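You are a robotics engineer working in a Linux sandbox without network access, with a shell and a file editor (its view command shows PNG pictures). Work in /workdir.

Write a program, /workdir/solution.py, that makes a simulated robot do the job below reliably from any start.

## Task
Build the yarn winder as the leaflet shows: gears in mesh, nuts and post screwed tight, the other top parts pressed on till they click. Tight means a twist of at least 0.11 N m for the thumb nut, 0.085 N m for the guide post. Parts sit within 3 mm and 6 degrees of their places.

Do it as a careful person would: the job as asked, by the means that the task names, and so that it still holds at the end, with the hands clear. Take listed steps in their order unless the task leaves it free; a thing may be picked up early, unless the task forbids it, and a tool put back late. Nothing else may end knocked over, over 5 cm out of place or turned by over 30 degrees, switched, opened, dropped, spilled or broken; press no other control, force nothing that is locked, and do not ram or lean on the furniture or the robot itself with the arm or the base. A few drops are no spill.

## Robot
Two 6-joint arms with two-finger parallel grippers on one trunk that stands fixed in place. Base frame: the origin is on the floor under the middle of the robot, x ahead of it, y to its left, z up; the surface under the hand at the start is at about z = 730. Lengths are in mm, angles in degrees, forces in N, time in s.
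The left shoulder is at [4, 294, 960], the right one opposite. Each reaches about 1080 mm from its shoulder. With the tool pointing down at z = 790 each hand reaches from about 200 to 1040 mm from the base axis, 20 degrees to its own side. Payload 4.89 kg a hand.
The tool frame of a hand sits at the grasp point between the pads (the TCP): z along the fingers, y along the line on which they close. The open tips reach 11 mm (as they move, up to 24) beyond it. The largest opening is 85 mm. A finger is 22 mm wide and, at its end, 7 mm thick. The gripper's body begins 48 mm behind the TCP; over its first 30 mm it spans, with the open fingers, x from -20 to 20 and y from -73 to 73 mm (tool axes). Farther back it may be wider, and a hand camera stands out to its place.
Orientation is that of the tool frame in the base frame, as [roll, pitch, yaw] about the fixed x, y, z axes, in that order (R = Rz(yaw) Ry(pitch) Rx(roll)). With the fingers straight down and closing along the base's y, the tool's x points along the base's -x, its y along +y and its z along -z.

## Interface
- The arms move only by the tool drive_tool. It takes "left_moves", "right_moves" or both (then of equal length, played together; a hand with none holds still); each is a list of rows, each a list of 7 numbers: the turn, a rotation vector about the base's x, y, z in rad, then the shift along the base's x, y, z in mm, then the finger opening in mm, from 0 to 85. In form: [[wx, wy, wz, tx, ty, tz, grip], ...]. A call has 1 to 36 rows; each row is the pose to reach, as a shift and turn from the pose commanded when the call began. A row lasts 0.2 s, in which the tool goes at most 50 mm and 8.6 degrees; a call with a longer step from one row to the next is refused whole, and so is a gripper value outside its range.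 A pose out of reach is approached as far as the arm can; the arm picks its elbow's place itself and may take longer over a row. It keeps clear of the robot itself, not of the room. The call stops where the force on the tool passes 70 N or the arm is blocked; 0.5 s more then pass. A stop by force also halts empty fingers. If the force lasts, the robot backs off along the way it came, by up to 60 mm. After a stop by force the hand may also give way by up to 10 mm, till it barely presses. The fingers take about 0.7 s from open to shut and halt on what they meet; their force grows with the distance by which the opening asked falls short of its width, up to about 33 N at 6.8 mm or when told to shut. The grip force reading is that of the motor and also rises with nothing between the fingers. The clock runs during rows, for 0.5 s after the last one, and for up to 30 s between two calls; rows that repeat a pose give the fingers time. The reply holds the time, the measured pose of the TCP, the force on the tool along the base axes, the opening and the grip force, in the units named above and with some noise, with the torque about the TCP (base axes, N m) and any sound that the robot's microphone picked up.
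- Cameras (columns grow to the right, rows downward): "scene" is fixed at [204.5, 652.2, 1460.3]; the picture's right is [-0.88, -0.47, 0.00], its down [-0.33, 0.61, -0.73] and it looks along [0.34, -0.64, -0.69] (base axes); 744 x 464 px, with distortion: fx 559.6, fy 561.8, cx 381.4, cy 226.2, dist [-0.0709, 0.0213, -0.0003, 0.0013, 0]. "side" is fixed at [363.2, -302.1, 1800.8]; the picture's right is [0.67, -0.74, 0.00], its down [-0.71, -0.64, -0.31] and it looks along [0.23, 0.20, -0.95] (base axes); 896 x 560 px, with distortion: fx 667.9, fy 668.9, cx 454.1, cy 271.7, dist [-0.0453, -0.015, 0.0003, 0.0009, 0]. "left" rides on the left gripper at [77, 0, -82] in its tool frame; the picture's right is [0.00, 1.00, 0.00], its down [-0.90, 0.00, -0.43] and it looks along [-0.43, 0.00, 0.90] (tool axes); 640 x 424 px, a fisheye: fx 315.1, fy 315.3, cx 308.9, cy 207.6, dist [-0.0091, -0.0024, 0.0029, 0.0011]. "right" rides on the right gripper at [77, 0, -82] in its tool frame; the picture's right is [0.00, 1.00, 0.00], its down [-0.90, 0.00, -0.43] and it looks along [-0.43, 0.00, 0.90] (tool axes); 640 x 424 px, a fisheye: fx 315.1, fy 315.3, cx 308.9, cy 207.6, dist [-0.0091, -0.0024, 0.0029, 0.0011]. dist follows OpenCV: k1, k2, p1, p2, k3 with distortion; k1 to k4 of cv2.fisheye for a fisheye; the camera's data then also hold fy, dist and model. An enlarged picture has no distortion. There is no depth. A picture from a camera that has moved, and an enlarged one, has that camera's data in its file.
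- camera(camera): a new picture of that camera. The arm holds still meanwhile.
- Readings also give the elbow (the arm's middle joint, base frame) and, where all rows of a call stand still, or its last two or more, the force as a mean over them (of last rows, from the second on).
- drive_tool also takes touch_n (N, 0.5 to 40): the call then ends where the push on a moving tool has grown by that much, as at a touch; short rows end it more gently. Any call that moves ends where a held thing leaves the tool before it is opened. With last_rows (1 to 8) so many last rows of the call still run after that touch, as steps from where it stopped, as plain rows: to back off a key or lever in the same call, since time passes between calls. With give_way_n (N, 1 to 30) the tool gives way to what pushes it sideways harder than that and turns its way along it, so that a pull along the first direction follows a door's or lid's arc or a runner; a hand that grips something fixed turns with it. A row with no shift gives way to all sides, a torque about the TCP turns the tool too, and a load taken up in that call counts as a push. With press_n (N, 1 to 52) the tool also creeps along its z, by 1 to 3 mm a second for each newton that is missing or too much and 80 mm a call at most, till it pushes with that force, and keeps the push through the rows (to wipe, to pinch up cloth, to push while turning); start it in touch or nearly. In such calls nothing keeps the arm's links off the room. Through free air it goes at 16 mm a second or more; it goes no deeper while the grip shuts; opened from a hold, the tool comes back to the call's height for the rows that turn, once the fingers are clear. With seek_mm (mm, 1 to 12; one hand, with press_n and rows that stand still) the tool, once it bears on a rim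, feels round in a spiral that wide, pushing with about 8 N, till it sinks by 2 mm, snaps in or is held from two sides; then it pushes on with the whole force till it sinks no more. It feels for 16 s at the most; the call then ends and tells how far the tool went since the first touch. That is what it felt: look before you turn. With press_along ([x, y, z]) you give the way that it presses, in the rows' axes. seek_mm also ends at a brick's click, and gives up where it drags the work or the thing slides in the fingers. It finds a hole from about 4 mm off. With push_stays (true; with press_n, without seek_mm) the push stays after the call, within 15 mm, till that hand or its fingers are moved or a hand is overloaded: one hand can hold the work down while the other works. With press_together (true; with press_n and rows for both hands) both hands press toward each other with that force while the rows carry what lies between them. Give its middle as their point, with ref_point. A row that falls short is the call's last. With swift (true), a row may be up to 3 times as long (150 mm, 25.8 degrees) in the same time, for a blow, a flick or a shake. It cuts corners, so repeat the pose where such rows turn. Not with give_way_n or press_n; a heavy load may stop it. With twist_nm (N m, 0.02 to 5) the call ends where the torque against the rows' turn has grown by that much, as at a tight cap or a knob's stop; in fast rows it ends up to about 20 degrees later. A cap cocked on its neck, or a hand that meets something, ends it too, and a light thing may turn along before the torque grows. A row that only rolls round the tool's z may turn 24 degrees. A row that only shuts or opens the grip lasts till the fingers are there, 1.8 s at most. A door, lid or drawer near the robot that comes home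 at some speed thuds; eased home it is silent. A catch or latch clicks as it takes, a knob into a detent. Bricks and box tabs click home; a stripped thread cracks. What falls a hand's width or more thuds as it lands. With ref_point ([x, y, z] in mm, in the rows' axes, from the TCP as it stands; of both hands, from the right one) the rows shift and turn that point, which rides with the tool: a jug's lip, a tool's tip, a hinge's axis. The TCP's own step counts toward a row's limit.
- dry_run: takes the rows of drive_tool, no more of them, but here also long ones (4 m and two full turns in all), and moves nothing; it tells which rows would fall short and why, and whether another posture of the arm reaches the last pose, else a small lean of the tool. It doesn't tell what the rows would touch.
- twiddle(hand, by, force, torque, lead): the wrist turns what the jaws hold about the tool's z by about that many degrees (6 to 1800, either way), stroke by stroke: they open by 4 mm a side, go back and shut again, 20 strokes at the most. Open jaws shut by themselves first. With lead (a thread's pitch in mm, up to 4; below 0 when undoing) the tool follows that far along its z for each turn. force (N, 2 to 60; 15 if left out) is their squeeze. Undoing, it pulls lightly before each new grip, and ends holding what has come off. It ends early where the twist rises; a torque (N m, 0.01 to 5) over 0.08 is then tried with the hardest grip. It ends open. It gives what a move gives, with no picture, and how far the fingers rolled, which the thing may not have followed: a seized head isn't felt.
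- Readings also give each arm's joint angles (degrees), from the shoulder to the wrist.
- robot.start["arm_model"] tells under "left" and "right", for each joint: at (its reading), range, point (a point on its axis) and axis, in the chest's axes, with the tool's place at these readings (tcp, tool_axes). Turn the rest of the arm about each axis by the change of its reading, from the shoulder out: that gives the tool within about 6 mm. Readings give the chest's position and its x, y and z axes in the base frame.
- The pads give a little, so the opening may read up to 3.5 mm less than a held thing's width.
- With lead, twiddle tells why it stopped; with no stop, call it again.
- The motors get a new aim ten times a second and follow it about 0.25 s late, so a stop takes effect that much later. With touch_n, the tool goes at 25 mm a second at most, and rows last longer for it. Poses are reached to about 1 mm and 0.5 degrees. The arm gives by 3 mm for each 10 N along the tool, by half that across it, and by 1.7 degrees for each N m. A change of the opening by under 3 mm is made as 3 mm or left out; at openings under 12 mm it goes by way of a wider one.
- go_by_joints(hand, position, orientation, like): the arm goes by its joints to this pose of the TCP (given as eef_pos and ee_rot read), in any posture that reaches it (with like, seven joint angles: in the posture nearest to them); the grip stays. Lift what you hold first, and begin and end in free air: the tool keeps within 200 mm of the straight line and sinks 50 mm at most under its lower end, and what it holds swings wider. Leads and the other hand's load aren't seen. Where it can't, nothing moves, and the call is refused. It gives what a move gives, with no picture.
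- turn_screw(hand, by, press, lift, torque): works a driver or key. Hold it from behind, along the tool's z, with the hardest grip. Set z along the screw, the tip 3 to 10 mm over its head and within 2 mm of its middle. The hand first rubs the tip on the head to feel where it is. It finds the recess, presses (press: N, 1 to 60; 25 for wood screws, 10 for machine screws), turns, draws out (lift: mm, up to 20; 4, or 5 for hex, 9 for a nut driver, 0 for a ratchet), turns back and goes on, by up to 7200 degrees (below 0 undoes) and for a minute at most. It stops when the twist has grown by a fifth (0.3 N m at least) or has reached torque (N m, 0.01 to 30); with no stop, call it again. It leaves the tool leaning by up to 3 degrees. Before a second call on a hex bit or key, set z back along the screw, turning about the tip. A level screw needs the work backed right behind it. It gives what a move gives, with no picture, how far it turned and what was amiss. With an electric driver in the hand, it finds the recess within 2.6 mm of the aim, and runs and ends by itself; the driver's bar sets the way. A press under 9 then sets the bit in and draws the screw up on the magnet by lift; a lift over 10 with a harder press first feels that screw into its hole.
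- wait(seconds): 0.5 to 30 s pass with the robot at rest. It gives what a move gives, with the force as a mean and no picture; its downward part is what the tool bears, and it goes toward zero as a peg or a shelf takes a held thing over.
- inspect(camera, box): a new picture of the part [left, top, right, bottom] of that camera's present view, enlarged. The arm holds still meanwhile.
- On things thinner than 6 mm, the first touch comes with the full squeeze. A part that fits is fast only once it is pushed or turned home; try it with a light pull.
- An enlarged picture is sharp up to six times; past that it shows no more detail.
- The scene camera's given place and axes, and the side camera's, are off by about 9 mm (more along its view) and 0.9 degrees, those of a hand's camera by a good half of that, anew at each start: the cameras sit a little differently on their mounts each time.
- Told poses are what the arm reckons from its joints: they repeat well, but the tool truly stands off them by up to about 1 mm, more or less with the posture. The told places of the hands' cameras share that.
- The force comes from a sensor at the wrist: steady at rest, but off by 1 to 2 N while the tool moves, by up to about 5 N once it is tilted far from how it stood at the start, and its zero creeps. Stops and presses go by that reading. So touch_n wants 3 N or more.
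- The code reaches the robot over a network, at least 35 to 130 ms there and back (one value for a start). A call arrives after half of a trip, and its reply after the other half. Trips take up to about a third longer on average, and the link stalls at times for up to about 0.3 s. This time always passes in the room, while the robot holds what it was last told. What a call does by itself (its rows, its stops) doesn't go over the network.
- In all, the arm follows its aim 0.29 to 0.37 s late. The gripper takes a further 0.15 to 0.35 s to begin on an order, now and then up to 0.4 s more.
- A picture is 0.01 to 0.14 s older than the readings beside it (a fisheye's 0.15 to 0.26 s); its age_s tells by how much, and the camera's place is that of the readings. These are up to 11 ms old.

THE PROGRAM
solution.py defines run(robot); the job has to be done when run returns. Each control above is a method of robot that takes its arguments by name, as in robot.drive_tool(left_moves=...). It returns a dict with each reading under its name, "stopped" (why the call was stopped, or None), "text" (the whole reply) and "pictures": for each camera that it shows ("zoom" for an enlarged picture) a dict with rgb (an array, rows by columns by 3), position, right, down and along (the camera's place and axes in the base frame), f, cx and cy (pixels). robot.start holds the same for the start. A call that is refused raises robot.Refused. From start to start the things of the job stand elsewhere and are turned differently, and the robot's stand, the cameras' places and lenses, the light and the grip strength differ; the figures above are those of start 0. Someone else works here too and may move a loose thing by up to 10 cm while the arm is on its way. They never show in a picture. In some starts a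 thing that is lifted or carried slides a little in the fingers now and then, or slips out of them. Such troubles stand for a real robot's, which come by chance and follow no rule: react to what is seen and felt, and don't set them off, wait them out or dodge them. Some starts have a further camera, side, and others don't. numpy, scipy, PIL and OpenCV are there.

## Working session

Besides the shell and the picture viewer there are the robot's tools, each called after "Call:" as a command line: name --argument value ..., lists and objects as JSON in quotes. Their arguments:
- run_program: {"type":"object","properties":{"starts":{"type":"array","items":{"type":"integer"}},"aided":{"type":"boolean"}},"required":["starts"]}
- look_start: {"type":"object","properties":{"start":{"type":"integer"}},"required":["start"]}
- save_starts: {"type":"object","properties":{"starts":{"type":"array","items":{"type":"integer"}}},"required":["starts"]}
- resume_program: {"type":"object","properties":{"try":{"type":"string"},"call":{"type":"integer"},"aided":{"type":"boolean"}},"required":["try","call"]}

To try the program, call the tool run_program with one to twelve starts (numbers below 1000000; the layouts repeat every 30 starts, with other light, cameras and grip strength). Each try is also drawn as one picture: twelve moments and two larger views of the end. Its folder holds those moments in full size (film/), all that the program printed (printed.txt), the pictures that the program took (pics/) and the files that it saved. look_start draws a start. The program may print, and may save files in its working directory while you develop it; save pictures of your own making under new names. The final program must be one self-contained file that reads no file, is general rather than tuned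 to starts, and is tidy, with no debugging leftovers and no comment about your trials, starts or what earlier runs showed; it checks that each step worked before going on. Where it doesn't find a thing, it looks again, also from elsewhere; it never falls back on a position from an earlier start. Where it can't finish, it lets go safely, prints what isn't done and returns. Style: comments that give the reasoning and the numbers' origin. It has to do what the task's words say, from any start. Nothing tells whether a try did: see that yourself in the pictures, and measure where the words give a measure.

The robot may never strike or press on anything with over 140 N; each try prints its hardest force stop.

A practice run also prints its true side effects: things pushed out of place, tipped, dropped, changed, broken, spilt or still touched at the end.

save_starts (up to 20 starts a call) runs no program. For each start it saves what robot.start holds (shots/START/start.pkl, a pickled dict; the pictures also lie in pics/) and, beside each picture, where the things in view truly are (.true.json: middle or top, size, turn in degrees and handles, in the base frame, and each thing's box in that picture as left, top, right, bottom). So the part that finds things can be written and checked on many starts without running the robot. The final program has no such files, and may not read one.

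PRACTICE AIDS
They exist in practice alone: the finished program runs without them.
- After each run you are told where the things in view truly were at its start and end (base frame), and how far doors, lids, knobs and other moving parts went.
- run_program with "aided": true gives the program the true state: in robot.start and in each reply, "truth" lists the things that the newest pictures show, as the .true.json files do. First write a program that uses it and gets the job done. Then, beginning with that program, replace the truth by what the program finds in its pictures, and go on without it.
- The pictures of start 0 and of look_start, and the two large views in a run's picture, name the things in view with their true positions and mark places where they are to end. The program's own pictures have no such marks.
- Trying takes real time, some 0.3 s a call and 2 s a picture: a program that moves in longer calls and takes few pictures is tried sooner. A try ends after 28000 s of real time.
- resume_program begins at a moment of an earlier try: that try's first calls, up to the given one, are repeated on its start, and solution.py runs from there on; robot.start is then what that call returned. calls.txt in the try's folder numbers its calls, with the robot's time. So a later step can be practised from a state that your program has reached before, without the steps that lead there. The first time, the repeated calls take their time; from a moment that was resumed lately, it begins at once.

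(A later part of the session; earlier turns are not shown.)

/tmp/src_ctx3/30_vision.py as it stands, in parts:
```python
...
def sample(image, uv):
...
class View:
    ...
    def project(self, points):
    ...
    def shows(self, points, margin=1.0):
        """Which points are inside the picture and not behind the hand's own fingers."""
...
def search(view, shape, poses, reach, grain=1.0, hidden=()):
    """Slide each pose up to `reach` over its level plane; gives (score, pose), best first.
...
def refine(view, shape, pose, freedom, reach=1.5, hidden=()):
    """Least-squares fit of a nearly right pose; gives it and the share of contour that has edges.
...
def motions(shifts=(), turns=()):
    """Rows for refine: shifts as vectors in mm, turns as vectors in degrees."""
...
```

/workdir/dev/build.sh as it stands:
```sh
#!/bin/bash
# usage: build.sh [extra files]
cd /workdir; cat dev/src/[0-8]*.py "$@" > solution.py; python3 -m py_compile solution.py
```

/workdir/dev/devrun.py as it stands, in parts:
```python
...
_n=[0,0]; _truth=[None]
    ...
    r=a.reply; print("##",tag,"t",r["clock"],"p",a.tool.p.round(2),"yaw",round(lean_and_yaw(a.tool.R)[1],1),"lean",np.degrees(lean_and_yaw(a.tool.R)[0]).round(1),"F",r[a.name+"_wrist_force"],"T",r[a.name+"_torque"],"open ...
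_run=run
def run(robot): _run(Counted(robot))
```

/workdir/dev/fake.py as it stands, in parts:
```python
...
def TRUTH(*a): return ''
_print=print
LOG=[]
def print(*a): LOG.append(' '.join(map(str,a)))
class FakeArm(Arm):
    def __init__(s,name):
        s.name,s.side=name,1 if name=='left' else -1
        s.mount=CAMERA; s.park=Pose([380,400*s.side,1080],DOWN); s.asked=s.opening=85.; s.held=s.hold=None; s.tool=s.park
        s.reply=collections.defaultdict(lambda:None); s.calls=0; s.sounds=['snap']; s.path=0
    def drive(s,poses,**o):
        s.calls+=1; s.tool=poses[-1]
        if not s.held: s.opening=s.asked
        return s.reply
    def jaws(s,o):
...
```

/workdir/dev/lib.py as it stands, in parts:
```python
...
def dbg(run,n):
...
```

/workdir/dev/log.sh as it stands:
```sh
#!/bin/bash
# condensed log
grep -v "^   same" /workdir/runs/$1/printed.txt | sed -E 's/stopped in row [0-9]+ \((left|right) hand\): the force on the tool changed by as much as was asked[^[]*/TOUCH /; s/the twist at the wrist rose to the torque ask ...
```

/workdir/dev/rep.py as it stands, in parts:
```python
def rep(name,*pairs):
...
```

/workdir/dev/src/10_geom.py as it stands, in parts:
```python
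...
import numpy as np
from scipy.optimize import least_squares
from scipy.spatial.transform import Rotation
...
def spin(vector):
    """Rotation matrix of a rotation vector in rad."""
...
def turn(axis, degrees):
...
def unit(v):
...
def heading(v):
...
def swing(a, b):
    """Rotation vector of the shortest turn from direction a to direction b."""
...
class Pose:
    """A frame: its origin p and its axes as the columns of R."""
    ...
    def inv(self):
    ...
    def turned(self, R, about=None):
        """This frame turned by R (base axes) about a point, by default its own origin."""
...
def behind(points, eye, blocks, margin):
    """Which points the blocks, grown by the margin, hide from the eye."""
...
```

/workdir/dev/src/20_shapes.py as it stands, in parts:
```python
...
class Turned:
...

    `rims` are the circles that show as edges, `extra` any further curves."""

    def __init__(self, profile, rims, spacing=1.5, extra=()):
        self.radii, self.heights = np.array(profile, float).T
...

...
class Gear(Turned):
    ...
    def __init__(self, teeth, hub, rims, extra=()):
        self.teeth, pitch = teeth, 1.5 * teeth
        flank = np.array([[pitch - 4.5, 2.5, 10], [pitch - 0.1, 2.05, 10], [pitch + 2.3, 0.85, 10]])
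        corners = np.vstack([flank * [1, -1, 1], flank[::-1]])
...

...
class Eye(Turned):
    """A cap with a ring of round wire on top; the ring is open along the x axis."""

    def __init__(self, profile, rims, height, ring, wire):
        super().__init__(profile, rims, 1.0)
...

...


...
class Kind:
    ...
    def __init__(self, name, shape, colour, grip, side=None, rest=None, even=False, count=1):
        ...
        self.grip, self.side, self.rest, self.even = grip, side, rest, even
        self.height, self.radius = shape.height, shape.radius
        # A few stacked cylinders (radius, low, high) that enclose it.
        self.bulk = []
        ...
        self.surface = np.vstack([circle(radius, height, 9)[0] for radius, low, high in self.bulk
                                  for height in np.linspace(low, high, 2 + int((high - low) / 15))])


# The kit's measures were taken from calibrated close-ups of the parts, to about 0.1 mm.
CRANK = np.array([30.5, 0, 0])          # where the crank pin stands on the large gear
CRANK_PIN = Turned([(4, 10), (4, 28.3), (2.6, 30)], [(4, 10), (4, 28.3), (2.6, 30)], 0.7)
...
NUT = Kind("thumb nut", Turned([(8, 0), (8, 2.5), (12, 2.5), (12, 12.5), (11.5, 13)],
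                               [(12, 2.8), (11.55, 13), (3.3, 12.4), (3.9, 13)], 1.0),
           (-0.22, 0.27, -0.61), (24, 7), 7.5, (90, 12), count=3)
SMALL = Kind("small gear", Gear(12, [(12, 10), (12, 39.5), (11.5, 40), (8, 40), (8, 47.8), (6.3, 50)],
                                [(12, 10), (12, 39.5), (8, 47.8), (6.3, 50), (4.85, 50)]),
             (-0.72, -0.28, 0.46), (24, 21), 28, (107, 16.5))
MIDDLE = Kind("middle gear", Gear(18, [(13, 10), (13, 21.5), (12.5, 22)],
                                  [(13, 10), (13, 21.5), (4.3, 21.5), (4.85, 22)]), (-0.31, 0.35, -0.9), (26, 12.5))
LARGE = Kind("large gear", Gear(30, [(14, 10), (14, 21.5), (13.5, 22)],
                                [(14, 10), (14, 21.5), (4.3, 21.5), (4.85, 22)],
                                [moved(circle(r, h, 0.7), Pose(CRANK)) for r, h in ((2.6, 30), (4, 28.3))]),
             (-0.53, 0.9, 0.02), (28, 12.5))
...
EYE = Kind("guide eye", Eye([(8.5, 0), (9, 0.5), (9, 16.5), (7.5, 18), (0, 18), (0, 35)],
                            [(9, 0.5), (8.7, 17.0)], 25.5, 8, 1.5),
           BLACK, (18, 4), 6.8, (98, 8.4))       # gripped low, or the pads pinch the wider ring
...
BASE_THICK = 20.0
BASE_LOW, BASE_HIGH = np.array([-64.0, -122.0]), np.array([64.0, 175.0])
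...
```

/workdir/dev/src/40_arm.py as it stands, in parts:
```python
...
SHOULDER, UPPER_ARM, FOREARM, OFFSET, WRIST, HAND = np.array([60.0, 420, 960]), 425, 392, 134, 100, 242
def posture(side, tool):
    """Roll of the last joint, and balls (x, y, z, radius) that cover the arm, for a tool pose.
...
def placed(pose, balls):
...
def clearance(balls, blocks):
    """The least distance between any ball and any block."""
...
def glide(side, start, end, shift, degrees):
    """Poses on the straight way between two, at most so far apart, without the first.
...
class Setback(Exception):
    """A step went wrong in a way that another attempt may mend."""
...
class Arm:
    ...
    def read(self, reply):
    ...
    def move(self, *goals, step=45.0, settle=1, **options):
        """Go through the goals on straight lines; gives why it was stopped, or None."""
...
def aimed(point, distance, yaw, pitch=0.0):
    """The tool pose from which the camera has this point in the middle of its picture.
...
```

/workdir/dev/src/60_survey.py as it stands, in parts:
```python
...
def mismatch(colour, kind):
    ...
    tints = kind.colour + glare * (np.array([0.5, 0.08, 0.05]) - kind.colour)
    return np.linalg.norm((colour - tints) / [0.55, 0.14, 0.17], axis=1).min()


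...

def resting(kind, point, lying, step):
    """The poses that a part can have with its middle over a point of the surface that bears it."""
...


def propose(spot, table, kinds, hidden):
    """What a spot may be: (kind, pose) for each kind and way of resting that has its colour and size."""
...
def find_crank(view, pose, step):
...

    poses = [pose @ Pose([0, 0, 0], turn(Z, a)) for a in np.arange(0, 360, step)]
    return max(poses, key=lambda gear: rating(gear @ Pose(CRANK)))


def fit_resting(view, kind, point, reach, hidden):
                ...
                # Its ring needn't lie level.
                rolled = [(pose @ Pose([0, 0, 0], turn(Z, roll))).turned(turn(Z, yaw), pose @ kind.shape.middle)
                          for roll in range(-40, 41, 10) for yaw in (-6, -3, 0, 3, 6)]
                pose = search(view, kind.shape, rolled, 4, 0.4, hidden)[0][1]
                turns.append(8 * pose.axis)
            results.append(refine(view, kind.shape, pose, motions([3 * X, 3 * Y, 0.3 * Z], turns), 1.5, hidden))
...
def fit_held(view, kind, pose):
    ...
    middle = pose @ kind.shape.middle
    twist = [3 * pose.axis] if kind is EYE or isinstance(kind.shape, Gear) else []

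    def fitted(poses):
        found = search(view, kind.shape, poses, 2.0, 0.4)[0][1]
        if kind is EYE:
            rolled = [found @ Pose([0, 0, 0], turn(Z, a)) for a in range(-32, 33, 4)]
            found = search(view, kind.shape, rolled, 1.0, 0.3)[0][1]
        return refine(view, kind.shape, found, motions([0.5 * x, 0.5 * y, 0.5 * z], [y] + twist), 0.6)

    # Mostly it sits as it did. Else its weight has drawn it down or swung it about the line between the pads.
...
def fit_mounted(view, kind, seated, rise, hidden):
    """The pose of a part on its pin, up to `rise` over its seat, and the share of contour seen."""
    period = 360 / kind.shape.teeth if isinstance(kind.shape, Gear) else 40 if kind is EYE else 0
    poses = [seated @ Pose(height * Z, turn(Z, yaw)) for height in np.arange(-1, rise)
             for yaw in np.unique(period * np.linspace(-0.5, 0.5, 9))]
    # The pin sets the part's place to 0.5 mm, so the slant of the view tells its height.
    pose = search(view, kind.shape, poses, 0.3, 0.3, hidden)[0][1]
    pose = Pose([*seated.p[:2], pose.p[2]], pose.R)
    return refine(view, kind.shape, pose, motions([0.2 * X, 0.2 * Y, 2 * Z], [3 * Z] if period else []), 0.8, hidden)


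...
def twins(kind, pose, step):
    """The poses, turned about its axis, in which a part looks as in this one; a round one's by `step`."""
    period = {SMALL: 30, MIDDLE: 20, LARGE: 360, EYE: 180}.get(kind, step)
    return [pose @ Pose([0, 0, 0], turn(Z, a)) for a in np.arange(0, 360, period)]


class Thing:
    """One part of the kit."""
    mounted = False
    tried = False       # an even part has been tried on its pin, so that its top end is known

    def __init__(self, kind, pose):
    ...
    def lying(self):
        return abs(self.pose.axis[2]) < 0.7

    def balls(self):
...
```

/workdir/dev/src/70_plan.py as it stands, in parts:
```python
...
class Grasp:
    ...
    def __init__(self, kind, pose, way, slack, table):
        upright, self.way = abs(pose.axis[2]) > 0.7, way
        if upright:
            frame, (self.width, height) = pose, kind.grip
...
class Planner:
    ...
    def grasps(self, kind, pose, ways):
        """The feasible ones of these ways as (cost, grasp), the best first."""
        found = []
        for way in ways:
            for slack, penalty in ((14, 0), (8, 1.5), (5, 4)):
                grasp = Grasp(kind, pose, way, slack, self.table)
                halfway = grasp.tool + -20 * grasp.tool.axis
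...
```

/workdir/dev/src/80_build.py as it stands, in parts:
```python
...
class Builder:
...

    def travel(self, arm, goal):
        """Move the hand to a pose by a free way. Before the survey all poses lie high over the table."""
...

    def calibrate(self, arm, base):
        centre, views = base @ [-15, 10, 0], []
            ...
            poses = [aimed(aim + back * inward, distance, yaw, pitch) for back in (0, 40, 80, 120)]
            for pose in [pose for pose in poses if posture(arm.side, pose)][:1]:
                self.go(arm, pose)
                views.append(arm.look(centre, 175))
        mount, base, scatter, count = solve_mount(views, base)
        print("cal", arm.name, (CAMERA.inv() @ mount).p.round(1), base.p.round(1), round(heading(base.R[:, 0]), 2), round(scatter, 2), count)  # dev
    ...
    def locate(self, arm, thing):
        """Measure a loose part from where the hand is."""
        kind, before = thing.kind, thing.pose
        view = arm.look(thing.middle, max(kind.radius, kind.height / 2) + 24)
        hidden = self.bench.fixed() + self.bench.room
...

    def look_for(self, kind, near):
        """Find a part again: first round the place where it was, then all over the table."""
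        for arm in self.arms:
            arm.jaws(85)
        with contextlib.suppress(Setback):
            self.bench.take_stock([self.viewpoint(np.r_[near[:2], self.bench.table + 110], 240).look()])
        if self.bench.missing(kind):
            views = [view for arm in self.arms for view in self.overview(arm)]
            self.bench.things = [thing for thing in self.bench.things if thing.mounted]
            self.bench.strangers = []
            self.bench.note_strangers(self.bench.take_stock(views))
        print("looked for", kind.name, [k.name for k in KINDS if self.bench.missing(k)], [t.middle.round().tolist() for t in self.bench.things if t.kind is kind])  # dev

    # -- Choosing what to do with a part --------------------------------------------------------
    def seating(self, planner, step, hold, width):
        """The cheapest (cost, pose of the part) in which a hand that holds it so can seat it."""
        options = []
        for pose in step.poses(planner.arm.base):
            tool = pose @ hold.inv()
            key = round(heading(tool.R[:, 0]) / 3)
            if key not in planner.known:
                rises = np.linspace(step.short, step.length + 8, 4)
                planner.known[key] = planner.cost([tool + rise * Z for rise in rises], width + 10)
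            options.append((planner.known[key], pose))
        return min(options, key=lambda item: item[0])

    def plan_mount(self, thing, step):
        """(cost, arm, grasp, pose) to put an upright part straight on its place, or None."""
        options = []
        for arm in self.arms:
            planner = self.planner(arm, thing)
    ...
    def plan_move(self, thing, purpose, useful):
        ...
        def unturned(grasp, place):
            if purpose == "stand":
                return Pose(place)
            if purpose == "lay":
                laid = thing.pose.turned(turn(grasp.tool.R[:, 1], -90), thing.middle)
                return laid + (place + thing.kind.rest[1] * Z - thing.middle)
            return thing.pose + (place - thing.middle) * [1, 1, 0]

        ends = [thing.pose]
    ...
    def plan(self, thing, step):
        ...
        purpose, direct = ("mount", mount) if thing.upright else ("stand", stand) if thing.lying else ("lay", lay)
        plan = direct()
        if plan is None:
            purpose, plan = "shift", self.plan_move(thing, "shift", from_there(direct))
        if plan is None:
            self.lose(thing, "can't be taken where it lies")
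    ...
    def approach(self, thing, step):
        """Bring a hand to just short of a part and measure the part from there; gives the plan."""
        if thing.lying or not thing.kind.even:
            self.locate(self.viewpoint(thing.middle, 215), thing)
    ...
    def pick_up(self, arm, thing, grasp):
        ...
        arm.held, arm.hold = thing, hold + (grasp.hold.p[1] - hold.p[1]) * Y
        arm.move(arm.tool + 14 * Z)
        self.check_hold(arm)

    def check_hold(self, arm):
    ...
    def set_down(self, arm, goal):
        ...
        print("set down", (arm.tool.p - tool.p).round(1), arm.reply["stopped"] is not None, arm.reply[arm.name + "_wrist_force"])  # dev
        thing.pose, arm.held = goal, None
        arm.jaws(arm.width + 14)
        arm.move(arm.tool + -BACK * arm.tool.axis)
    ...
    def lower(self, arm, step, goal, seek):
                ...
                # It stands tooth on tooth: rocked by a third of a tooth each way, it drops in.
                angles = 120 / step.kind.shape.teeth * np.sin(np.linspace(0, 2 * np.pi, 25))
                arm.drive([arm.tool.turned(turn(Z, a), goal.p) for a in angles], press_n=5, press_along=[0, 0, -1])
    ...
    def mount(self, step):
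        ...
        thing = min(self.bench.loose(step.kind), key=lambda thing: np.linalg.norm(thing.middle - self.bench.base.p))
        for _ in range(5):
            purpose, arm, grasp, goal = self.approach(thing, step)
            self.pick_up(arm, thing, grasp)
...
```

```bash
cd /workdir && cp -r dev/src dev/src_v018 && cat > /tmp/p.py <<'E'
exec(open('/workdir/dev/rep.py').read())
rep('60_survey.py',
'''    return np.linalg.norm((colour - tints) / [0.55, 0.14, 0.17], axis=1).min()
''','''    return np.linalg.norm((colour[..., None, :] - tints) / [0.55, 0.14, 0.17], axis=-1).min(-1)
''',
'''        if kind is EYE:
            rolled = [found @ Pose([0, 0, 0], turn(Z, a)) for a in range(-32, 33, 4)]
            found = search(view, kind.shape, rolled, 1.0, 0.3)[0][1]
        return refine(view, kind.shape, found, motions([0.5 * x, 0.5 * y, 0.5 * z], [y] + twist), 0.6)
''','''        if kind.period < 360:
            found = search(view, kind.shape, rolled(found, min(kind.period, 64), 15), 2.5, 0.3)[0][1]
        return refine(view, kind.shape, found, motions([0.5 * x, 0.5 * y, 0.5 * z], [y] + twist), 0.6)
''',
'''    twist = [3 * pose.axis] if kind is EYE or isinstance(kind.shape, Gear) else []
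''','''    twist = [3 * pose.axis] if kind.period < 360 else []
''',
('def resting(kind','def propose('),
'''def rolled(pose, span, count):
    """So many poses, turned about this one's axis by up to half the span either way."""
    return [pose @ Pose([0, 0, 0], turn(Z, a)) for a in (np.arange(count) - count // 2) * span / count]


def centred(kind, middle, R):
    return Pose(middle - R @ kind.shape.middle, R)


def resting(kind, point, lying, step):
    """The poses that a part can have with its middle over a point of the surface that bears it."""
    if not lying:
        return rolled(Pose(point), kind.period, 12 if kind is EYE else 6 if kind.period < 360 else 1)
    tilt, height = kind.rest
    return [centred(kind, point + height * Z, turn(Z, a) @ turn(Y, tilt))
            for a in np.arange(0, 180 if kind.even else 360, step)]


def settled(kind, pose, point):
    """Of the poses in which a part rests over a point of the table, the one turned most like this."""
    axis, height = np.sign(pose.axis[2]) * Z, kind.height / 2
    if kind.lies(pose):
        axis, height = turn(Z, heading(pose.axis)) @ turn(Y, kind.rest[0]) @ Z, kind.rest[1]
    return centred(kind, point + height * Z, spin(swing(pose.axis, axis)) @ pose.R)


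''',
'''                rolled = [(pose @ Pose([0, 0, 0], turn(Z, roll))).turned(turn(Z, yaw), pose @ kind.shape.middle)
                          for roll in range(-40, 41, 10) for yaw in (-6, -3, 0, 3, 6)]
                pose = search(view, kind.shape, rolled, 4, 0.4, hidden)[0][1]
''','''                poses = [roll.turned(turn(Z, yaw), pose @ kind.shape.middle)
                         for roll in rolled(pose, 90, 9) for yaw in (-6, -3, 0, 3, 6)]
                pose = search(view, kind.shape, poses, 4, 0.4, hidden)[0][1]
''',
'''    poses = [pose @ Pose([0, 0, 0], turn(Z, a)) for a in np.arange(0, 360, step)]
    return max(poses, key=lambda gear: rating(gear @ Pose(CRANK)))
''','''    return max(rolled(pose, 360, 360 // step), key=lambda gear: rating(gear @ Pose(CRANK)))
''',
'''    period = 360 / kind.shape.teeth if isinstance(kind.shape, Gear) else 40 if kind is EYE else 0
    poses = [seated @ Pose(height * Z, turn(Z, yaw)) for height in np.arange(-1, rise)
             for yaw in np.unique(period * np.linspace(-0.5, 0.5, 9))]
''','''    twist = [3 * Z] if kind.period < 360 else []
    poses = [pose + height * Z for height in np.arange(-1, rise)
             for pose in rolled(seated, min(kind.period, 40), 9 if twist else 1)]
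''',
'''    return refine(view, kind.shape, pose, motions([0.2 * X, 0.2 * Y, 2 * Z], [3 * Z] if period else []), 0.8, hidden)
''','''    return refine(view, kind.shape, pose, motions([0.2 * X, 0.2 * Y, 2 * Z], twist), 0.8, hidden)


def colour_hull(views, kind, base, hidden):
    """The likeliest middles of a part on or by the winder: where all views show its colour."""
    axes = [np.arange(low, high, 4.0) for low, high in zip([*BASE_LOW - 40, -16], [*BASE_HIGH + 40, 110])]
    points = base @ np.stack(np.meshgrid(*axes, indexing="ij"), -1)
    hits, looks = np.zeros((2, *points.shape[:3]))
    for view in views:
        _, colour, shown = top_view(view, base.p[2] - BASE_THICK, 300, 6.0)
        alike = mismatch(view.colour - table_colour(colour[shown]), kind) < 1.3
        seen = view.shows(points) & ~behind(points, view.cam.p, hidden, 0)
        hits += seen * sample(alike.astype(np.float32), view.project(points))
        looks += seen
    hull = gaussian_filter((hits / (looks + 1)) ** 3, max(kind.radius, kind.height / 2) / 8)
    peaks = hull == maximum_filter(hull, 7)
    return points[peaks][np.argsort(-hull[peaks])[:4]]


def fit_perched(views, kind, base, hidden):
    """(score, pose) of a part that has dropped onto the winder, where it may lean any way."""
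    def rating(pose):
        scores = [likeness(view, kind, pose, hidden) for view in views]
        return sum(score or 0 for score in scores) / (len(views) - scores.count(None) + 1)

    turns = [turn(Z, a) @ turn(Y, tilt) for tilt in range(0, 181 if kind is NUT else 121 if kind.rest else 61, 15)
             for a in np.linspace(0, 360, 1 + int(24 * np.sin(np.radians(tilt))), False)]
    count, found = 4 if kind.period < 360 else 1, []
    for middle in colour_hull(views, kind, base, hidden):
        poses = [pose for R in turns for pose in rolled(centred(kind, middle, R), kind.period, count)]
        for view in [view for view in views if likeness(view, kind, poses[0], hidden) is not None][:3]:
            found += [pose for _, pose in search(view, kind.shape, poses, 6 + kind.height / 6, 1.0)[:3]]
    results = [(0.0, base)]
    for pose in sorted(found, key=rating)[-4:]:
        for view in 2 * views:
            pose = refine(view, kind.shape, pose, motions(np.eye(3), 3 * np.eye(3)), 2.0, hidden)[0]
        results.append((rating(pose), pose))
    score, pose = max(results, key=lambda item: item[0])
    return score, find_crank(views[0], pose, 12) if kind is LARGE else pose
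''',
'''    period = {SMALL: 30, MIDDLE: 20, LARGE: 360, EYE: 180}.get(kind, step)
    return [pose @ Pose([0, 0, 0], turn(Z, a)) for a in np.arange(0, 360, period)]
''','''    return rolled(pose, 360, 1 if kind is LARGE else round(360 / (kind.period % 360 or step)))
''',
'''    mounted = False
''','''    mounted = False
    perched = False     # it has dropped onto the winder
''',
'''        return abs(self.pose.axis[2]) < 0.7
''','''        return self.kind.lies(self.pose)
''')
rep('10_geom.py','from scipy.optimize','from scipy.ndimage import gaussian_filter, maximum_filter\nfrom scipy.optimize')
rep('20_shapes.py',
'''    `rims` are the circles that show as edges, `extra` any further curves."""
''','''    `rims` are the circles that show as edges, `extra` any further curves."""
    period = 360        # the turn after which its look repeats; 360 stands for a round one
''',
'''        self.teeth, pitch = teeth, 1.5 * teeth
''','''        self.period, pitch = 360 / teeth, 1.5 * teeth
''',
'''    """A cap with a ring of round wire on top; the ring is open along the x axis."""
''','''    """A cap with a ring of round wire on top; the ring is open along the x axis."""
    period = 180
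''',
'''        self.height, self.radius = shape.height, shape.radius
''','''        self.height, self.radius, self.period = shape.height, shape.radius, shape.period
''',
'''                                  for height in np.linspace(low, high, 2 + int((high - low) / 15))])
''','''                                  for height in np.linspace(low, high, 2 + int((high - low) / 15))])

    def lies(self, pose):
        return bool(self.rest) and abs(pose.axis[2]) < 0.7
''')
rep('70_plan.py',
'''        upright, self.way = abs(pose.axis[2]) > 0.7, way
''','''        upright, self.way = not kind.lies(pose), way
''',
'''        found = []
        for way in ways:''','''        found, lowest = [], (pose @ kind.surface)[:, 2].min()
        for way in ways:''',
'''Grasp(kind, pose, way, slack, self.table)''','''Grasp(kind, pose, way, slack, lowest if lowest > self.table + 5 else self.table)''')
rep('80_build.py',
('    def calibrate(self','        mount, base, scatter'),
'''    def views_of_base(self, arm, base):
        centre, views = base @ [-15, 10, 0], []
        inward = unit((SHOULDER * [1, arm.side, 1] - centre) * [1, 1, 0])
        for yaw, pitch, distance, shift in CALIBRATION:
            aim = centre + shift * Y + self.elsewhere() / 2
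            poses = [aimed(aim + back * inward, distance, yaw, pitch) for back in (0, 40, 80, 120)]
            for pose in [pose for pose in poses if self.may_go(arm, pose)][:1]:
                self.go(arm, pose)
                views.append(arm.look(centre, 175))
        return views

    def calibrate(self, arm, base):
        views = self.views_of_base(arm, base)
''',
'''            for pose in [pose for pose in poses if posture(arm.side, pose)][:1]:
                self.go(arm, pose)
                views.append(arm.look())
''','''            for pose in [pose for pose in poses if self.may_go(arm, pose)][:1]:
                self.go(arm, pose)
                views.append(arm.look())
''',
'''    def travel(self, arm, goal):''','''    def may_go(self, arm, pose):
        return self.planner(arm).gap(pose, 85) > 10 if self.bench else posture(arm.side, pose)

    def travel(self, arm, goal):''',
('    def look_for(self','        print("looked for"'),
'''    def look_for(self, kind, near):
        """Find a part again: round the place where it was, all over the table, and on the winder."""
        bench = self.bench

        def nearby():
            with contextlib.suppress(Setback):
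                bench.take_stock([self.viewpoint(np.r_[near[:2], bench.table + 110], 240).look()])

        def all_over():
            views = [view for arm in self.arms for view in self.overview(arm)]
            bench.things, bench.strangers = [thing for thing in bench.things if thing.mounted], []
            bench.note_strangers(bench.take_stock(views))

        def on_winder():
            arm = self.arms[int(self.spread / 25 + (near[1] < bench.base.p[1])) % 2]
            views = self.views_of_base(arm, arm.base)
            score, pose = fit_perched(views, kind, arm.base, bench.fixed())
            PERCHED(self, arm, views, kind, score, pose)  # dev
            if score > 0.3:
                # Taken a little too high, it keeps the fingertips off what it rests on.
                bench.things.append(Thing(kind, pose + 1.5 * Z))
                bench.things[-1].perched = True

        for arm in self.arms:
            arm.jaws(85)
        over_winder = clearance(np.r_[near[:2], bench.table, 0][None], bench.winder) < 40
        for look in (on_winder, nearby, all_over) if over_winder else (nearby, all_over, on_winder):
            if bench.missing(kind):
                look()
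''',
'''            if purpose == "stand":
                return Pose(place)
            if purpose == "lay":
                laid = thing.pose.turned(turn(grasp.tool.R[:, 1], -90), thing.middle)
                return laid + (place + thing.kind.rest[1] * Z - thing.middle)
            return thing.pose + (place - thing.middle) * [1, 1, 0]
''','''            tipped = thing.pose.turned(turn(grasp.tool.R[:, 1], -90 if purpose == "lay" else 0))
            return Pose(place) if purpose == "stand" else settled(thing.kind, tipped, place)
''',
'''        plan = direct()
        if plan is None:
            purpose, plan = "shift", self.plan_move(thing, "shift", from_there(direct))
''','''        plan = None if thing.perched else direct()
        if plan is None:
            purpose, plan = "shift", self.plan_move(thing, "shift", lambda pose: thing.perched or from_there(direct)(pose))
''',
'''        kind, before = thing.kind, thing.pose
''','''        if thing.perched:
            return
        kind, before = thing.kind, thing.pose
''',
'''        if thing.lying or not thing.kind.even:''','''        if (thing.lying or not thing.kind.even) and not thing.perched:''',
'''        arm.move(arm.tool + 14 * Z)
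        self.check_hold(arm)
''','''        if thing.perched:
            arm.move(arm.tool + 60 * Z, touch_n=15)         # off any pin that it has dropped onto
        else:
            arm.move(arm.tool + 14 * Z)
        self.check_hold(arm)
''',
'''        thing.pose, arm.held = goal, None
        arm.jaws(arm.width + 14)''','''        thing.pose, thing.perched, arm.held = goal, goal is thing.pose and thing.perched, None
        arm.jaws(arm.width + 14)''',
'''angles = 120 / step.kind.shape.teeth * np.sin''','''angles = step.kind.period / 3 * np.sin''',
'''        for _ in range(5):
            purpose, arm''','''        if not (step.click or step.torque) and np.linalg.norm(thing.pose.p - self.bench.base @ step.place) < 4:
            thing.mounted = True        # it has dropped onto its own place
            return
        for _ in range(5):
            purpose, arm''')
s=open('/workdir/dev/devrun.py').read()
s=s.replace("_run=run\n","""_print=print
def print(*a,**k):
    with open('log.txt','a') as f: _print(*a,file=f)
    if a and isinstance(a[0],str) and a[0].startswith(('The yarn','Stopped','SETBACK')): _print(*[str(x)[:90] for x in a])
def PERCHED(b,arm,views,kind,score,pose):
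    _n[0]+=1
    T=_truth[0]; T=T['things'] if isinstance(T,dict) else T
    pickle.dump((kind.name,[(v.pic,v.tool.p,v.tool.R,v.opening) for v in views],(arm.mount.p,arm.mount.R),(arm.base.p,arm.base.R),b.bench.fixed(),T),open(f"perch{_n[0]:03d}.pkl","wb"))
    print("perched",kind.name,_n[0],len(views),round(score,2),(arm.base.inv()@pose@kind.shape.middle).round(1),TRUTH(kind,pose))
_run=run
""")
open('/workdir/dev/devrun.py','w').write(s)
open('/workdir/dev/log.sh','w').write(open('/workdir/dev/log.sh').read().replace('/workdir/runs/$1/printed.txt','$(ls /workdir/runs/$1/log.txt 2>/dev/null || echo /workdir/runs/$1/printed.txt)'))
E
python3 /tmp/p.py && grep -n "teeth" dev/src/*.py; cat > dev/inject.py <<'E'
# dev only: let parts drop over the winder at random
_travel=Builder.travel
_rng=[None]; _dropped=collections.Counter()
def travel(self,arm,goal):
    if _rng[0] is None: _rng[0]=np.random.default_rng(int(abs(arm.tool.p).sum()*10)%100000+SEED)
    rng=_rng[0]
    if arm.held and self.bench and clearance(np.r_[goal.p[:2],740,0][None],self.bench.winder)<0 and _dropped[arm.held.kind.name]<1 and rng.random()<P_DROP:
        _dropped[arm.held.kind.name]+=1
        load=placed(arm.hold,Thing(arm.held.kind,Pose([0,0,0])).balls())
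        corners=self.planner(arm).route(arm.tool,goal,arm.opening,load)
        if corners:
            poses=[p for a,b in zip([arm.tool]+corners,corners) for p in glide(arm.side,a,b,8,8)]
            over=[i for i,p in enumerate(poses) if clearance(np.r_[p.p[:2],740,0][None],self.bench.winder)<12]
            i=over[-1] if rng.random()<0.15 else rng.choice(over)
            way=poses[:i+1]; way=way[::-1][::1][::-1]
            for k in range(0,len(way),20): arm.drive(way[k:k+20]+([way[-1]] if k+20>=len(way) else []))
            print("INJECT",arm.held.kind.name,(arm.base.inv()@arm.tool@arm.hold).p.round())
            a=arm.asked; arm.jaws(arm.width+8); 
            arm.move(arm.tool+25*Z); arm.jaws(a)
            raise Setback("injected")
    return _travel(self,arm,goal)
Builder.travel=travel
E
echo "SEED=0; P_DROP=0.7" > /tmp/par.py; python3 dev/fake.py "[0,3]" "[0]"
```

```text
dev/src/20_shapes.py:76:    def __init__(self, teeth, hub, rims, extra=()):
dev/src/20_shapes.py:77:        self.period, pitch = 360 / teeth, 1.5 * teeth
dev/src/20_shapes.py:80:        outline = np.vstack([corners @ turn(Z, 360 * k / teeth).T for k in range(teeth)])
dev/src/20_shapes.py:87:        above = points[:, 2] > 9.9          # lower down the teeth break up the outline
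dev/src/60_survey.py:155:    # The teeth leave the large gear's turn open by multiples of 12 degrees.
0 0 calls 341 shifts 3 cpu 17 []
3 0 calls 363 shifts 4 cpu 17 []
```

```bash
cd /workdir && cat dev/lib.py | tail -25; cat > /tmp/t.py <<'E'
exec(open('/workdir/dev/lib.py').read())
view,pose=dbg('018_start6',22)[:2]
start=pose+(-(np.array([-0.49,2.09,-0.04]))@view.tool.R.T)
p,s=fit_held(view,LARGE,start)
print(s,(p.p-start.p).round(2),heading(p.R[:,0]))
E
python3 /tmp/t.py
```

```text
import glob,pickle,sys,json
for _f in sorted(glob.glob('/workdir/dev/src/[0-8]*.py')): exec(compile(open(_f).read(),_f,'exec'))
def tool_of(pic,p):
    u,s,v=np.linalg.svd(np.stack([pic['right'],pic['down'],pic['along']],1))
    return Pose(p,u@v@CAMERA.R.T)
def draw(view,shape,pose,im=None,col=(255,0,255),hidden=()):
    im=view.pic['rgb'].copy() if im is None else im
    for u,v in view.contour(shape,pose,hidden)[1]: cv2.circle(im,(int(round(u*8)),int(round(v*8))),6,col,-1,cv2.LINE_AA,3)
    return im
def sheet(ims,f,w=4,sz=None):
    if sz: ims=[cv2.resize(i,sz,interpolation=cv2.INTER_AREA) for i in ims]
    while len(ims)%w: ims.append(ims[0]*0)
    cv2.imwrite(f,np.vstack([np.hstack(ims[i:i+w]) for i in range(0,len(ims),w)])[...,::-1])
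def dbg(run,n):
    f=glob.glob(f'/workdir/runs/{run}/dbg{n:03d}*.pkl')[0]
    pic,tp,tR,cp,cR,op,p,R=pickle.load(open(f,'rb'))
    tool=Pose(tp,tR); return View(pic,tool,tool.inv()@Pose(cp,cR),op),Pose(p,R)
   same 0.62 slid 0.62 [ 0.3  0.2 -0.3] 0.01
   same 0.62 slid 0.19 [0.4 0.6 6.1] 0.07
0.6153824753769377 [0.14 0.42 0.29] -85.97476739494974
```

```bash
cd /workdir && echo "SEED=0; P_DROP=0.7; ATTEMPTS=5" > /tmp/par.py; dev/build.sh dev/devrun.py /tmp/par.py dev/inject.py
```

```text
(no output)
```

Call:
run_program --starts '[4,5,7,8,9,10]' --aided true

```text
start 4: the program ran to its end; ended at 636 s after 318 calls; force stops 0; side effects: none; picture: runs/019_start4/film.png
truly, at the start (base frame, mm): gear spacer middle [749.0, -564.0, 735.0], turned -153.0 degrees; gear spacer middle [574.0, -449.0, 735.0], turned -159.0 degrees; gear spacer middle [730.0, -222.0, 735.0], turned 68.0 degrees; large gear middle [431.0, -222.0, 745.0], turned -99.0 degrees; middle gear middle [668.0, -444.0, 741.0], turned 32.0 degrees; small gear middle [821.0, -481.0, 755.0], turned -72.0 degrees; thumb nut middle [808.0, 140.0, 736.0], turned -80.0 degrees; thumb nut middle [746.0, -80.0, 736.0], turned -6.0 degrees; thumb nut middle [679.0, 45.0, 736.0], turned 51.0 degrees; crank handle middle [743.0, -340.0, 741.0], turned 86.0 degrees; yarn platter middle [501.0, -58.0, 738.0], turned 109.0 degrees; winding cone middle [878.0, 226.0, 752.0], turned -70.0 degrees; tension spool middle [359.0, -369.0, 741.0], turned -96.0 degrees; guide post middle [751.0, 59.0, 740.0], turned -141.0 degrees; guide eye middle [481.0, 294.0, 738.0], turned -108.0 degrees
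truly, at the end (base frame, mm): gear spacer middle [620.0, -132.0, 755.0], turned -78.0 degrees; gear spacer middle [620.0, -205.0, 755.0], turned -144.0 degrees; gear spacer middle [648.0, -211.0, 755.0], turned 95.0 degrees; large gear middle [431.0, -222.0, 745.0], turned -99.0 degrees; middle gear middle [668.0, -444.0, 741.0], turned 32.0 degrees; small gear middle [821.0, -481.0, 755.0], turned -72.0 degrees; thumb nut middle [808.0, 140.0, 736.0], turned -80.0 degrees; thumb nut middle [746.0, -80.0, 736.0], turned -6.0 degrees; thumb nut middle [679.0, 45.0, 736.0], turned 51.0 degrees; crank handle middle [743.0, -340.0, 741.0], turned 86.0 degrees; yarn platter middle [501.0, -58.0, 738.0], turned 109.0 degrees; winding cone middle [878.0, 226.0, 752.0], turned -70.0 degrees; tension spool middle [359.0, -369.0, 741.0], turned -96.0 degrees; guide post middle [751.0, 59.0, 740.0], turned -141.0 degrees; guide eye middle [481.0, 294.0, 738.0], turned -108.0 degrees; braiding bobbin middle [555.0, 367.0, 748.0], turned -90.0 degrees
SETBACK injected
SETBACK the spacer slipped from the fingers
SETBACK no spacer is to be seen
SETBACK no spacer is to be seen
SETBACK no spacer is to be seen
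SETBACK no spacer is to be seen
SETBACK no spacer is to be seen
Stopped because no spacer is to be seen. Not done: spacer on the tall axle, small gear on

start 5: the program ran to its end; ended at 372 s after 190 calls; force stops 0; side effects: none; picture: runs/019_start5/film.png
truly, at the start (base frame, mm): gear spacer middle [448.0, -219.0, 735.0], turned -32.0 degrees; gear spacer middle [780.0, -346.0, 735.0], turned -63.0 degrees; gear spacer middle [585.0, -182.0, 735.0], turned 84.0 degrees; large gear middle [680.0, -320.0, 745.0], turned -74.0 degrees; middle gear middle [814.0, -509.0, 741.0], turned -138.0 degrees; small gear middle [795.0, -252.0, 755.0], turned 142.0 degrees; thumb nut middle [595.0, 358.0, 736.0], turned -47.0 degrees; thumb nut middle [469.0, 130.0, 736.0], turned 120.0 degrees; thumb nut middle [849.0, 55.0, 736.0], turned 168.0 degrees; crank handle middle [851.0, -95.0, 741.0], turned 27.0 degrees; yarn platter middle [872.0, 343.0, 738.0], turned -76.0 degrees; winding cone middle [630.0, 187.0, 752.0], turned 76.0 degrees; tension spool middle [865.0, -384.0, 741.0], turned 104.0 degrees; guide post middle [849.0, 232.0, 740.0], turned 113.0 degrees; guide eye middle [520.0, 69.0, 738.0], turned 25.0 degrees; braiding bobbin middle [655.0, 417.0, 748.0], turned -90.0 degrees
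truly, at the end (base frame, mm): gear spacer middle [720.0, -37.0, 755.0], turned -30.0 degrees; gear spacer middle [720.0, -82.0, 755.0], turned -19.0 degrees; gear spacer middle [720.0, -155.0, 755.0], turned 76.0 degrees; large gear middle [680.0, -320.0, 745.0], turned -74.0 degrees; middle gear middle [814.0, -509.0, 741.0], turned -138.0 degrees; small gear middle [829.0, -136.0, 745.0], turned -127.0 degrees; thumb nut middle [595.0, 358.0, 736.0], turned -47.0 degrees; thumb nut middle [469.0, 130.0, 736.0], turned 120.0 degrees; thumb nut middle [849.0, 55.0, 736.0], turned 168.0 degrees; crank handle middle [848.0, -88.0, 741.0], turned 109.0 degrees; yarn platter middle [872.0, 343.0, 738.0], turned -76.0 degrees; winding cone middle [630.0, 187.0, 752.0], turned 76.0 degrees; tension spool middle [865.0, -384.0, 741.0], turned 104.0 degrees; guide post middle [849.0, 232.0, 740.0], turned 113.0 degrees; guide eye middle [520.0, 69.0, 738.0], turned 25.0 degrees; braiding bobbin middle [655.0, 417.0, 748.0], turned -90.0 degrees
SETBACK injected
SETBACK the spacer slipped from the fingers
SETBACK injected
SETBACK the small gear slipped from the fingers
SETBACK the jaws didn't shut on the small gear
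SETBACK the jaws didn't shut on the small gear
SETBACK the jaws didn't shut on the small gear
Stopped because the jaws didn't shut on the small gear. Not done: small gear on the tall a

start 7: the program ran to its end; ended at 607 s after 304 calls; force stops 0; side effects: none; picture: runs/019_start7/film.png
truly, at the start (base frame, mm): gear spacer middle [570.0, -319.0, 735.0], turned 38.0 degrees; gear spacer middle [527.0, -182.0, 735.0], turned 154.0 degrees; gear spacer middle [549.0, -475.0, 735.0], turned -138.0 degrees; large gear middle [736.0, -220.0, 745.0], turned 165.0 degrees; middle gear middle [422.0, -480.0, 741.0], turned -1.0 degrees; small gear middle [743.0, -394.0, 755.0], turned -44.0 degrees; thumb nut middle [690.0, 205.0, 736.0], turned -15.0 degrees; thumb nut middle [374.0, 57.0, 736.0], turned -129.0 degrees; thumb nut middle [491.0, 0.0, 736.0], turned 133.0 degrees; crank handle middle [398.0, -329.0, 741.0], turned 71.0 degrees; yarn platter middle [682.0, 117.0, 738.0], turned 15.0 degrees; winding cone middle [424.0, 236.0, 752.0], turned -169.0 degrees; tension spool middle [870.0, -418.0, 741.0], turned -86.0 degrees; guide post middle [466.0, 109.0, 740.0], turned -41.0 degrees; guide eye middle [768.0, -17.0, 738.0], turned 73.0 degrees
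truly, at the end (base frame, mm): gear spacer middle [598.0, -214.0, 755.0], turned 50.0 degrees; gear spacer middle [620.0, -205.0, 755.0], turned 169.0 degrees; gear spacer middle [620.0, -132.0, 755.0], turned -94.0 degrees; large gear middle [736.0, -220.0, 745.0], turned 165.0 degrees; middle gear middle [422.0, -480.0, 741.0], turned -1.0 degrees; small gear middle [743.0, -394.0, 755.0], turned -44.0 degrees; thumb nut middle [690.0, 205.0, 736.0], turned -15.0 degrees; thumb nut middle [374.0, 57.0, 736.0], turned -129.0 degrees; thumb nut middle [491.0, 0.0, 736.0], turned 133.0 degrees; crank handle middle [398.0, -329.0, 741.0], turned 71.0 degrees; yarn platter middle [682.0, 117.0, 738.0], turned 15.0 degrees; winding cone middle [424.0, 236.0, 752.0], turned -169.0 degrees; tension spool middle [870.0, -418.0, 741.0], turned -86.0 degrees; guide post middle [466.0, 109.0, 740.0], turned -41.0 degrees; guide eye middle [768.0, -17.0, 738.0], turned 73.0 degrees; braiding bobbin middle [555.0, 367.0, 748.0], turned -90.0 degrees
SETBACK injected
SETBACK the spacer slipped from the fingers
SETBACK no spacer is to be seen
SETBACK no spacer is to be seen
SETBACK no spacer is to be seen
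SETBACK no spacer is to be seen
SETBACK no spacer is to be seen
Stopped because no spacer is to be seen. Not done: spacer on the tall axle, small gear on

start 8: the program ran to its end; ended at 692 s after 359 calls; force stops 0; side effects: none; picture: runs/019_start8/film.png
truly, at the start (base frame, mm): gear spacer middle [880.0, -310.0, 735.0], turned -94.0 degrees; gear spacer middle [877.0, -444.0, 735.0], turned 27.0 degrees; gear spacer middle [846.0, -374.0, 735.0], turned -13.0 degrees; large gear middle [647.0, -287.0, 745.0], turned -174.0 degrees; middle gear middle [581.0, -413.0, 741.0], turned 62.0 degrees; small gear middle [404.0, -168.0, 755.0], turned -91.0 degrees; thumb nut middle [629.0, 325.0, 736.0], turned -38.0 degrees; thumb nut middle [555.0, 31.0, 736.0], turned 73.0 degrees; thumb nut middle [747.0, 363.0, 736.0], turned 18.0 degrees; crank handle middle [536.0, -28.0, 741.0], turned -129.0 degrees; yarn platter middle [667.0, 218.0, 738.0], turned -91.0 degrees; winding cone middle [469.0, 114.0, 752.0], turned 128.0 degrees; tension spool middle [762.0, -144.0, 741.0], turned 69.0 degrees; guide post middle [772.0, 129.0, 740.0], turned -98.0 degrees; guide eye middle [898.0, 312.0, 738.0], turned -144.0 degrees
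truly, at the end (base frame, mm): gear spacer middle [670.0, -105.0, 755.0], turned -19.0 degrees; gear spacer middle [670.0, 14.0, 755.0], turned 70.0 degrees; gear spacer middle [670.0, -32.0, 755.0], turned 32.0 degrees; large gear middle [647.0, -287.0, 745.0], turned -174.0 degrees; middle gear middle [570.0, -123.0, 741.0], turned 92.0 degrees; small gear middle [670.0, 14.0, 785.0], turned 29.0 degrees; thumb nut middle [629.0, 325.0, 736.0], turned -38.0 degrees; thumb nut middle [554.0, 31.0, 736.0], turned 74.0 degrees; thumb nut middle [747.0, 363.0, 736.0], turned 18.0 degrees; crank handle middle [535.0, -27.0, 741.0], turned 167.0 degrees; yarn platter middle [667.0, 218.0, 738.0], turned -91.0 degrees; winding cone middle [469.0, 114.0, 752.0], turned 128.0 degrees; tension spool middle [762.0, -144.0, 741.0], turned 69.0 degrees; guide post middle [772.0, 129.0, 740.0], turned -98.0 degrees; guide eye middle [898.0, 312.0, 738.0], turned -144.0 degrees; braiding bobbin middle [605.0, 467.0, 748.0], turned -90.0 degrees
SETBACK injected
SETBACK the spacer slipped from the fingers
SETBACK injected
SETBACK the small gear slipped from the fingers
SETBACK injected
SETBACK the middle gear slipped from the fingers
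SETBACK the middle gear isn't where it was
SETBACK the middle gear isn't where it was
SETBACK the middle gear isn't where it was
Stopped because the middle gear isn't where it was. Not done: middle gear on the middle ax

start 9: the program ran to its end; ended at 612 s after 297 calls; force stops 0; side effects: none; picture: runs/019_start9/film.png
truly, at the start (base frame, mm): gear spacer middle [658.0, -305.0, 735.0], turned -1.0 degrees; gear spacer middle [678.0, -226.0, 735.0], turned -15.0 degrees; gear spacer middle [461.0, -220.0, 735.0], turned -94.0 degrees; large gear middle [529.0, -123.0, 745.0], turned -100.0 degrees; middle gear middle [560.0, -353.0, 741.0], turned 64.0 degrees; small gear middle [875.0, -309.0, 755.0], turned 107.0 degrees; thumb nut middle [882.0, 368.0, 736.0], turned 30.0 degrees; thumb nut middle [549.0, 21.0, 736.0], turned 91.0 degrees; thumb nut middle [725.0, 144.0, 736.0], turned -56.0 degrees; crank handle middle [548.0, -470.0, 741.0], turned 55.0 degrees; yarn platter middle [588.0, 258.0, 738.0], turned -59.0 degrees; winding cone middle [461.0, 92.0, 752.0], turned 176.0 degrees; tension spool middle [761.0, -85.0, 741.0], turned 149.0 degrees; guide post middle [941.0, 316.0, 740.0], turned -14.0 degrees; guide eye middle [756.0, 218.0, 738.0], turned -87.0 degrees; yarn winder leaflet middle [960.0, 10.0, 863.0], turned -89.0 degrees
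truly, at the end (base frame, mm): gear spacer middle [670.0, -105.0, 755.0], turned 13.0 degrees; gear spacer middle [673.0, -148.0, 755.0], turned -1.0 degrees; gear spacer middle [670.0, -32.0, 755.0], turned -93.0 degrees; large gear middle [529.0, -123.0, 745.0], turned -100.0 degrees; middle gear middle [560.0, -353.0, 741.0], turned 64.0 degrees; small gear middle [875.0, -309.0, 755.0], turned 107.0 degrees; thumb nut middle [882.0, 368.0, 736.0], turned 30.0 degrees; thumb nut middle [549.0, 21.0, 736.0], turned 91.0 degrees; thumb nut middle [725.0, 144.0, 736.0], turned -56.0 degrees; crank handle middle [548.0, -470.0, 741.0], turned 55.0 degrees; yarn platter middle [588.0, 258.0, 738.0], turned -59.0 degrees; winding cone middle [461.0, 92.0, 752.0], turned 176.0 degrees; tension spool middle [761.0, -85.0, 741.0], turned 149.0 degrees; guide post middle [941.0, 316.0, 740.0], turned -14.0 degrees; guide eye middle [756.0, 218.0, 738.0], turned -87.0 degrees; braiding bobbin middle [605.0, 467.0, 748.0], turned -90.0 degrees
SETBACK injected
SETBACK the spacer slipped from the fingers
SETBACK no spacer is to be seen
SETBACK no spacer is to be seen
SETBACK no spacer is to be seen
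SETBACK no spacer is to be seen
SETBACK no spacer is to be seen
Stopped because no spacer is to be seen. Not done: spacer on the tall axle, small gear on

start 10: the program ran to its end; ended at 611 s after 305 calls; force stops 0; side effects: none; picture: runs/019_start10/film.png
truly, at the start (base frame, mm): gear spacer middle [855.0, -446.0, 735.0], turned -168.0 degrees; gear spacer middle [718.0, -504.0, 735.0], turned 84.0 degrees; gear spacer middle [575.0, -153.0, 735.0], turned -144.0 degrees; large gear middle [611.0, -333.0, 745.0], turned -161.0 degrees; middle gear middle [754.0, -438.0, 741.0], turned 13.0 degrees; small gear middle [911.0, -384.0, 755.0], turned -129.0 degrees; thumb nut middle [742.0, 43.0, 736.0], turned -177.0 degrees; thumb nut middle [807.0, 177.0, 736.0], turned 160.0 degrees; thumb nut middle [690.0, 295.0, 736.0], turned -63.0 degrees; crank handle middle [402.0, -379.0, 741.0], turned -178.0 degrees; yarn platter middle [522.0, -12.0, 738.0], turned 44.0 degrees; winding cone middle [737.0, 239.0, 752.0], turned -82.0 degrees; tension spool middle [800.0, -166.0, 741.0], turned 126.0 degrees; guide post middle [545.0, 152.0, 740.0], turned 134.0 degrees; guide eye middle [901.0, 162.0, 738.0], turned -6.0 degrees
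truly, at the end (base frame, mm): 
SETBACK injected
SETBACK the spacer slipped from the fingers
SETBACK no spacer is to be seen
SETBACK no spacer is to be seen
SETBACK no spacer is to be seen
SETBACK no spacer is to be seen
SETBACK no spacer is to be seen
Stopped because no spacer is to be seen. Not done: spacer on the tall axle, small gear on
```

```bash
cd /workdir; for s in 4 5 7 8 9 10; do echo "=== $s"; dev/log.sh 019_start$s 150 | sed -n '/INJECT/,$p' | grep -E "INJECT|perched|looked|SETBACK the jaws|^plan|^grip|^locate (small|middle)" | head -16; done; ls runs/019_*/perch*
```

```text
=== 4
=== 5
=== 7
=== 8
=== 9
=== 10
runs/019_start10/perch002.pkl
runs/019_start10/perch009.pkl
runs/019_start10/perch010.pkl
runs/019_start10/perch011.pkl
runs/019_start10/perch012.pkl
runs/019_start10/perch013.pkl
runs/019_start4/perch002.pkl
runs/019_start4/perch011.pkl
runs/019_start4/perch012.pkl
runs/019_start4/perch013.pkl
runs/019_start4/perch014.pkl
runs/019_start4/perch015.pkl
runs/019_start5/perch002.pkl
runs/019_start5/perch013.pkl
runs/019_start7/perch005.pkl
runs/019_start7/perch009.pkl
runs/019_start7/perch010.pkl
runs/019_start7/perch011.pkl
runs/019_start7/perch012.pkl
runs/019_start7/perch013.pkl
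runs/019_start8/perch002.pkl
runs/019_start8/perch015.pkl
runs/019_start8/perch028.pkl
runs/019_start8/perch030.pkl
runs/019_start8/perch032.pkl
runs/019_start9/perch002.pkl
runs/019_start9/perch009.pkl
runs/019_start9/perch010.pkl
runs/019_start9/perch011.pkl
runs/019_start9/perch012.pkl
runs/019_start9/perch013.pkl
```

```bash
cd /workdir && ls runs/019_start4 | grep -v -E "^dbg|^ck|^perch"; cat runs/019_start4/printed.txt | head
```

```text
calls.txt
film
film.png
log.txt
pics
printed.txt
solution.py
SETBACK injected
SETBACK the spacer slipped from the fingers
SETBACK no spacer is to be seen
SETBACK no spacer is to be seen
SETBACK no spacer is to be seen
SETBACK no spacer is to be seen
SETBACK no spacer is to be seen
Stopped because no spacer is to be seen. Not done: spacer on the tall axle, small gear on 
```

```bash
cd /workdir && cat dev/log.sh; wc runs/019_start4/log.txt; head -5 runs/019_start4/log.txt
```

```text
  67 1013 5646 runs/019_start4/log.txt
cal left [ 5.9 -1.1 -2.4] [ 620.  -145.8  749.7] 0.07 0.11 25
cal right [ -0.7   0.2 -12.1] [ 620.1 -146.2  750.4] 0.02 0.15 25
stock [528.0, 394.0] [] [('thumb nut', [679.0, 46.0, 736.0], True), ('thumb nut', [745.0, -79.0, 736.0], True), ('thumb nut', [808.0, 141.0, 736.0], True), ('platter', [502.0, -59.0, 738.0], True), ('spacer', [573.0, -448.0, 735.0], True), ('guide post', [750.0, 59.0, 740.0], False), ('spacer', [731.0, -221.0, 735.0], True), ('crank handle', [743.0, -342.0, 741.0], False), ('spacer', [750.0, -565.0, 735.0], True), ('winding cone', [878.0, 225.0, 752.0], False), ('small gear', [822.0, -482.0, 755.0], True), ('tension spool', [358.0, -368.0, 742.0], False), ('middle gear', [670.0, -444.0, 741.0], True), ('guide eye', [483.0, 293.0, 738.0], False), ('large gear', [431.0, -221.0, 741.0], True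)]
== checkpoint survey call 47 cpu 21
plan mount right (0, 0, 0, False) 36 [ 620. -205.  750.]
```

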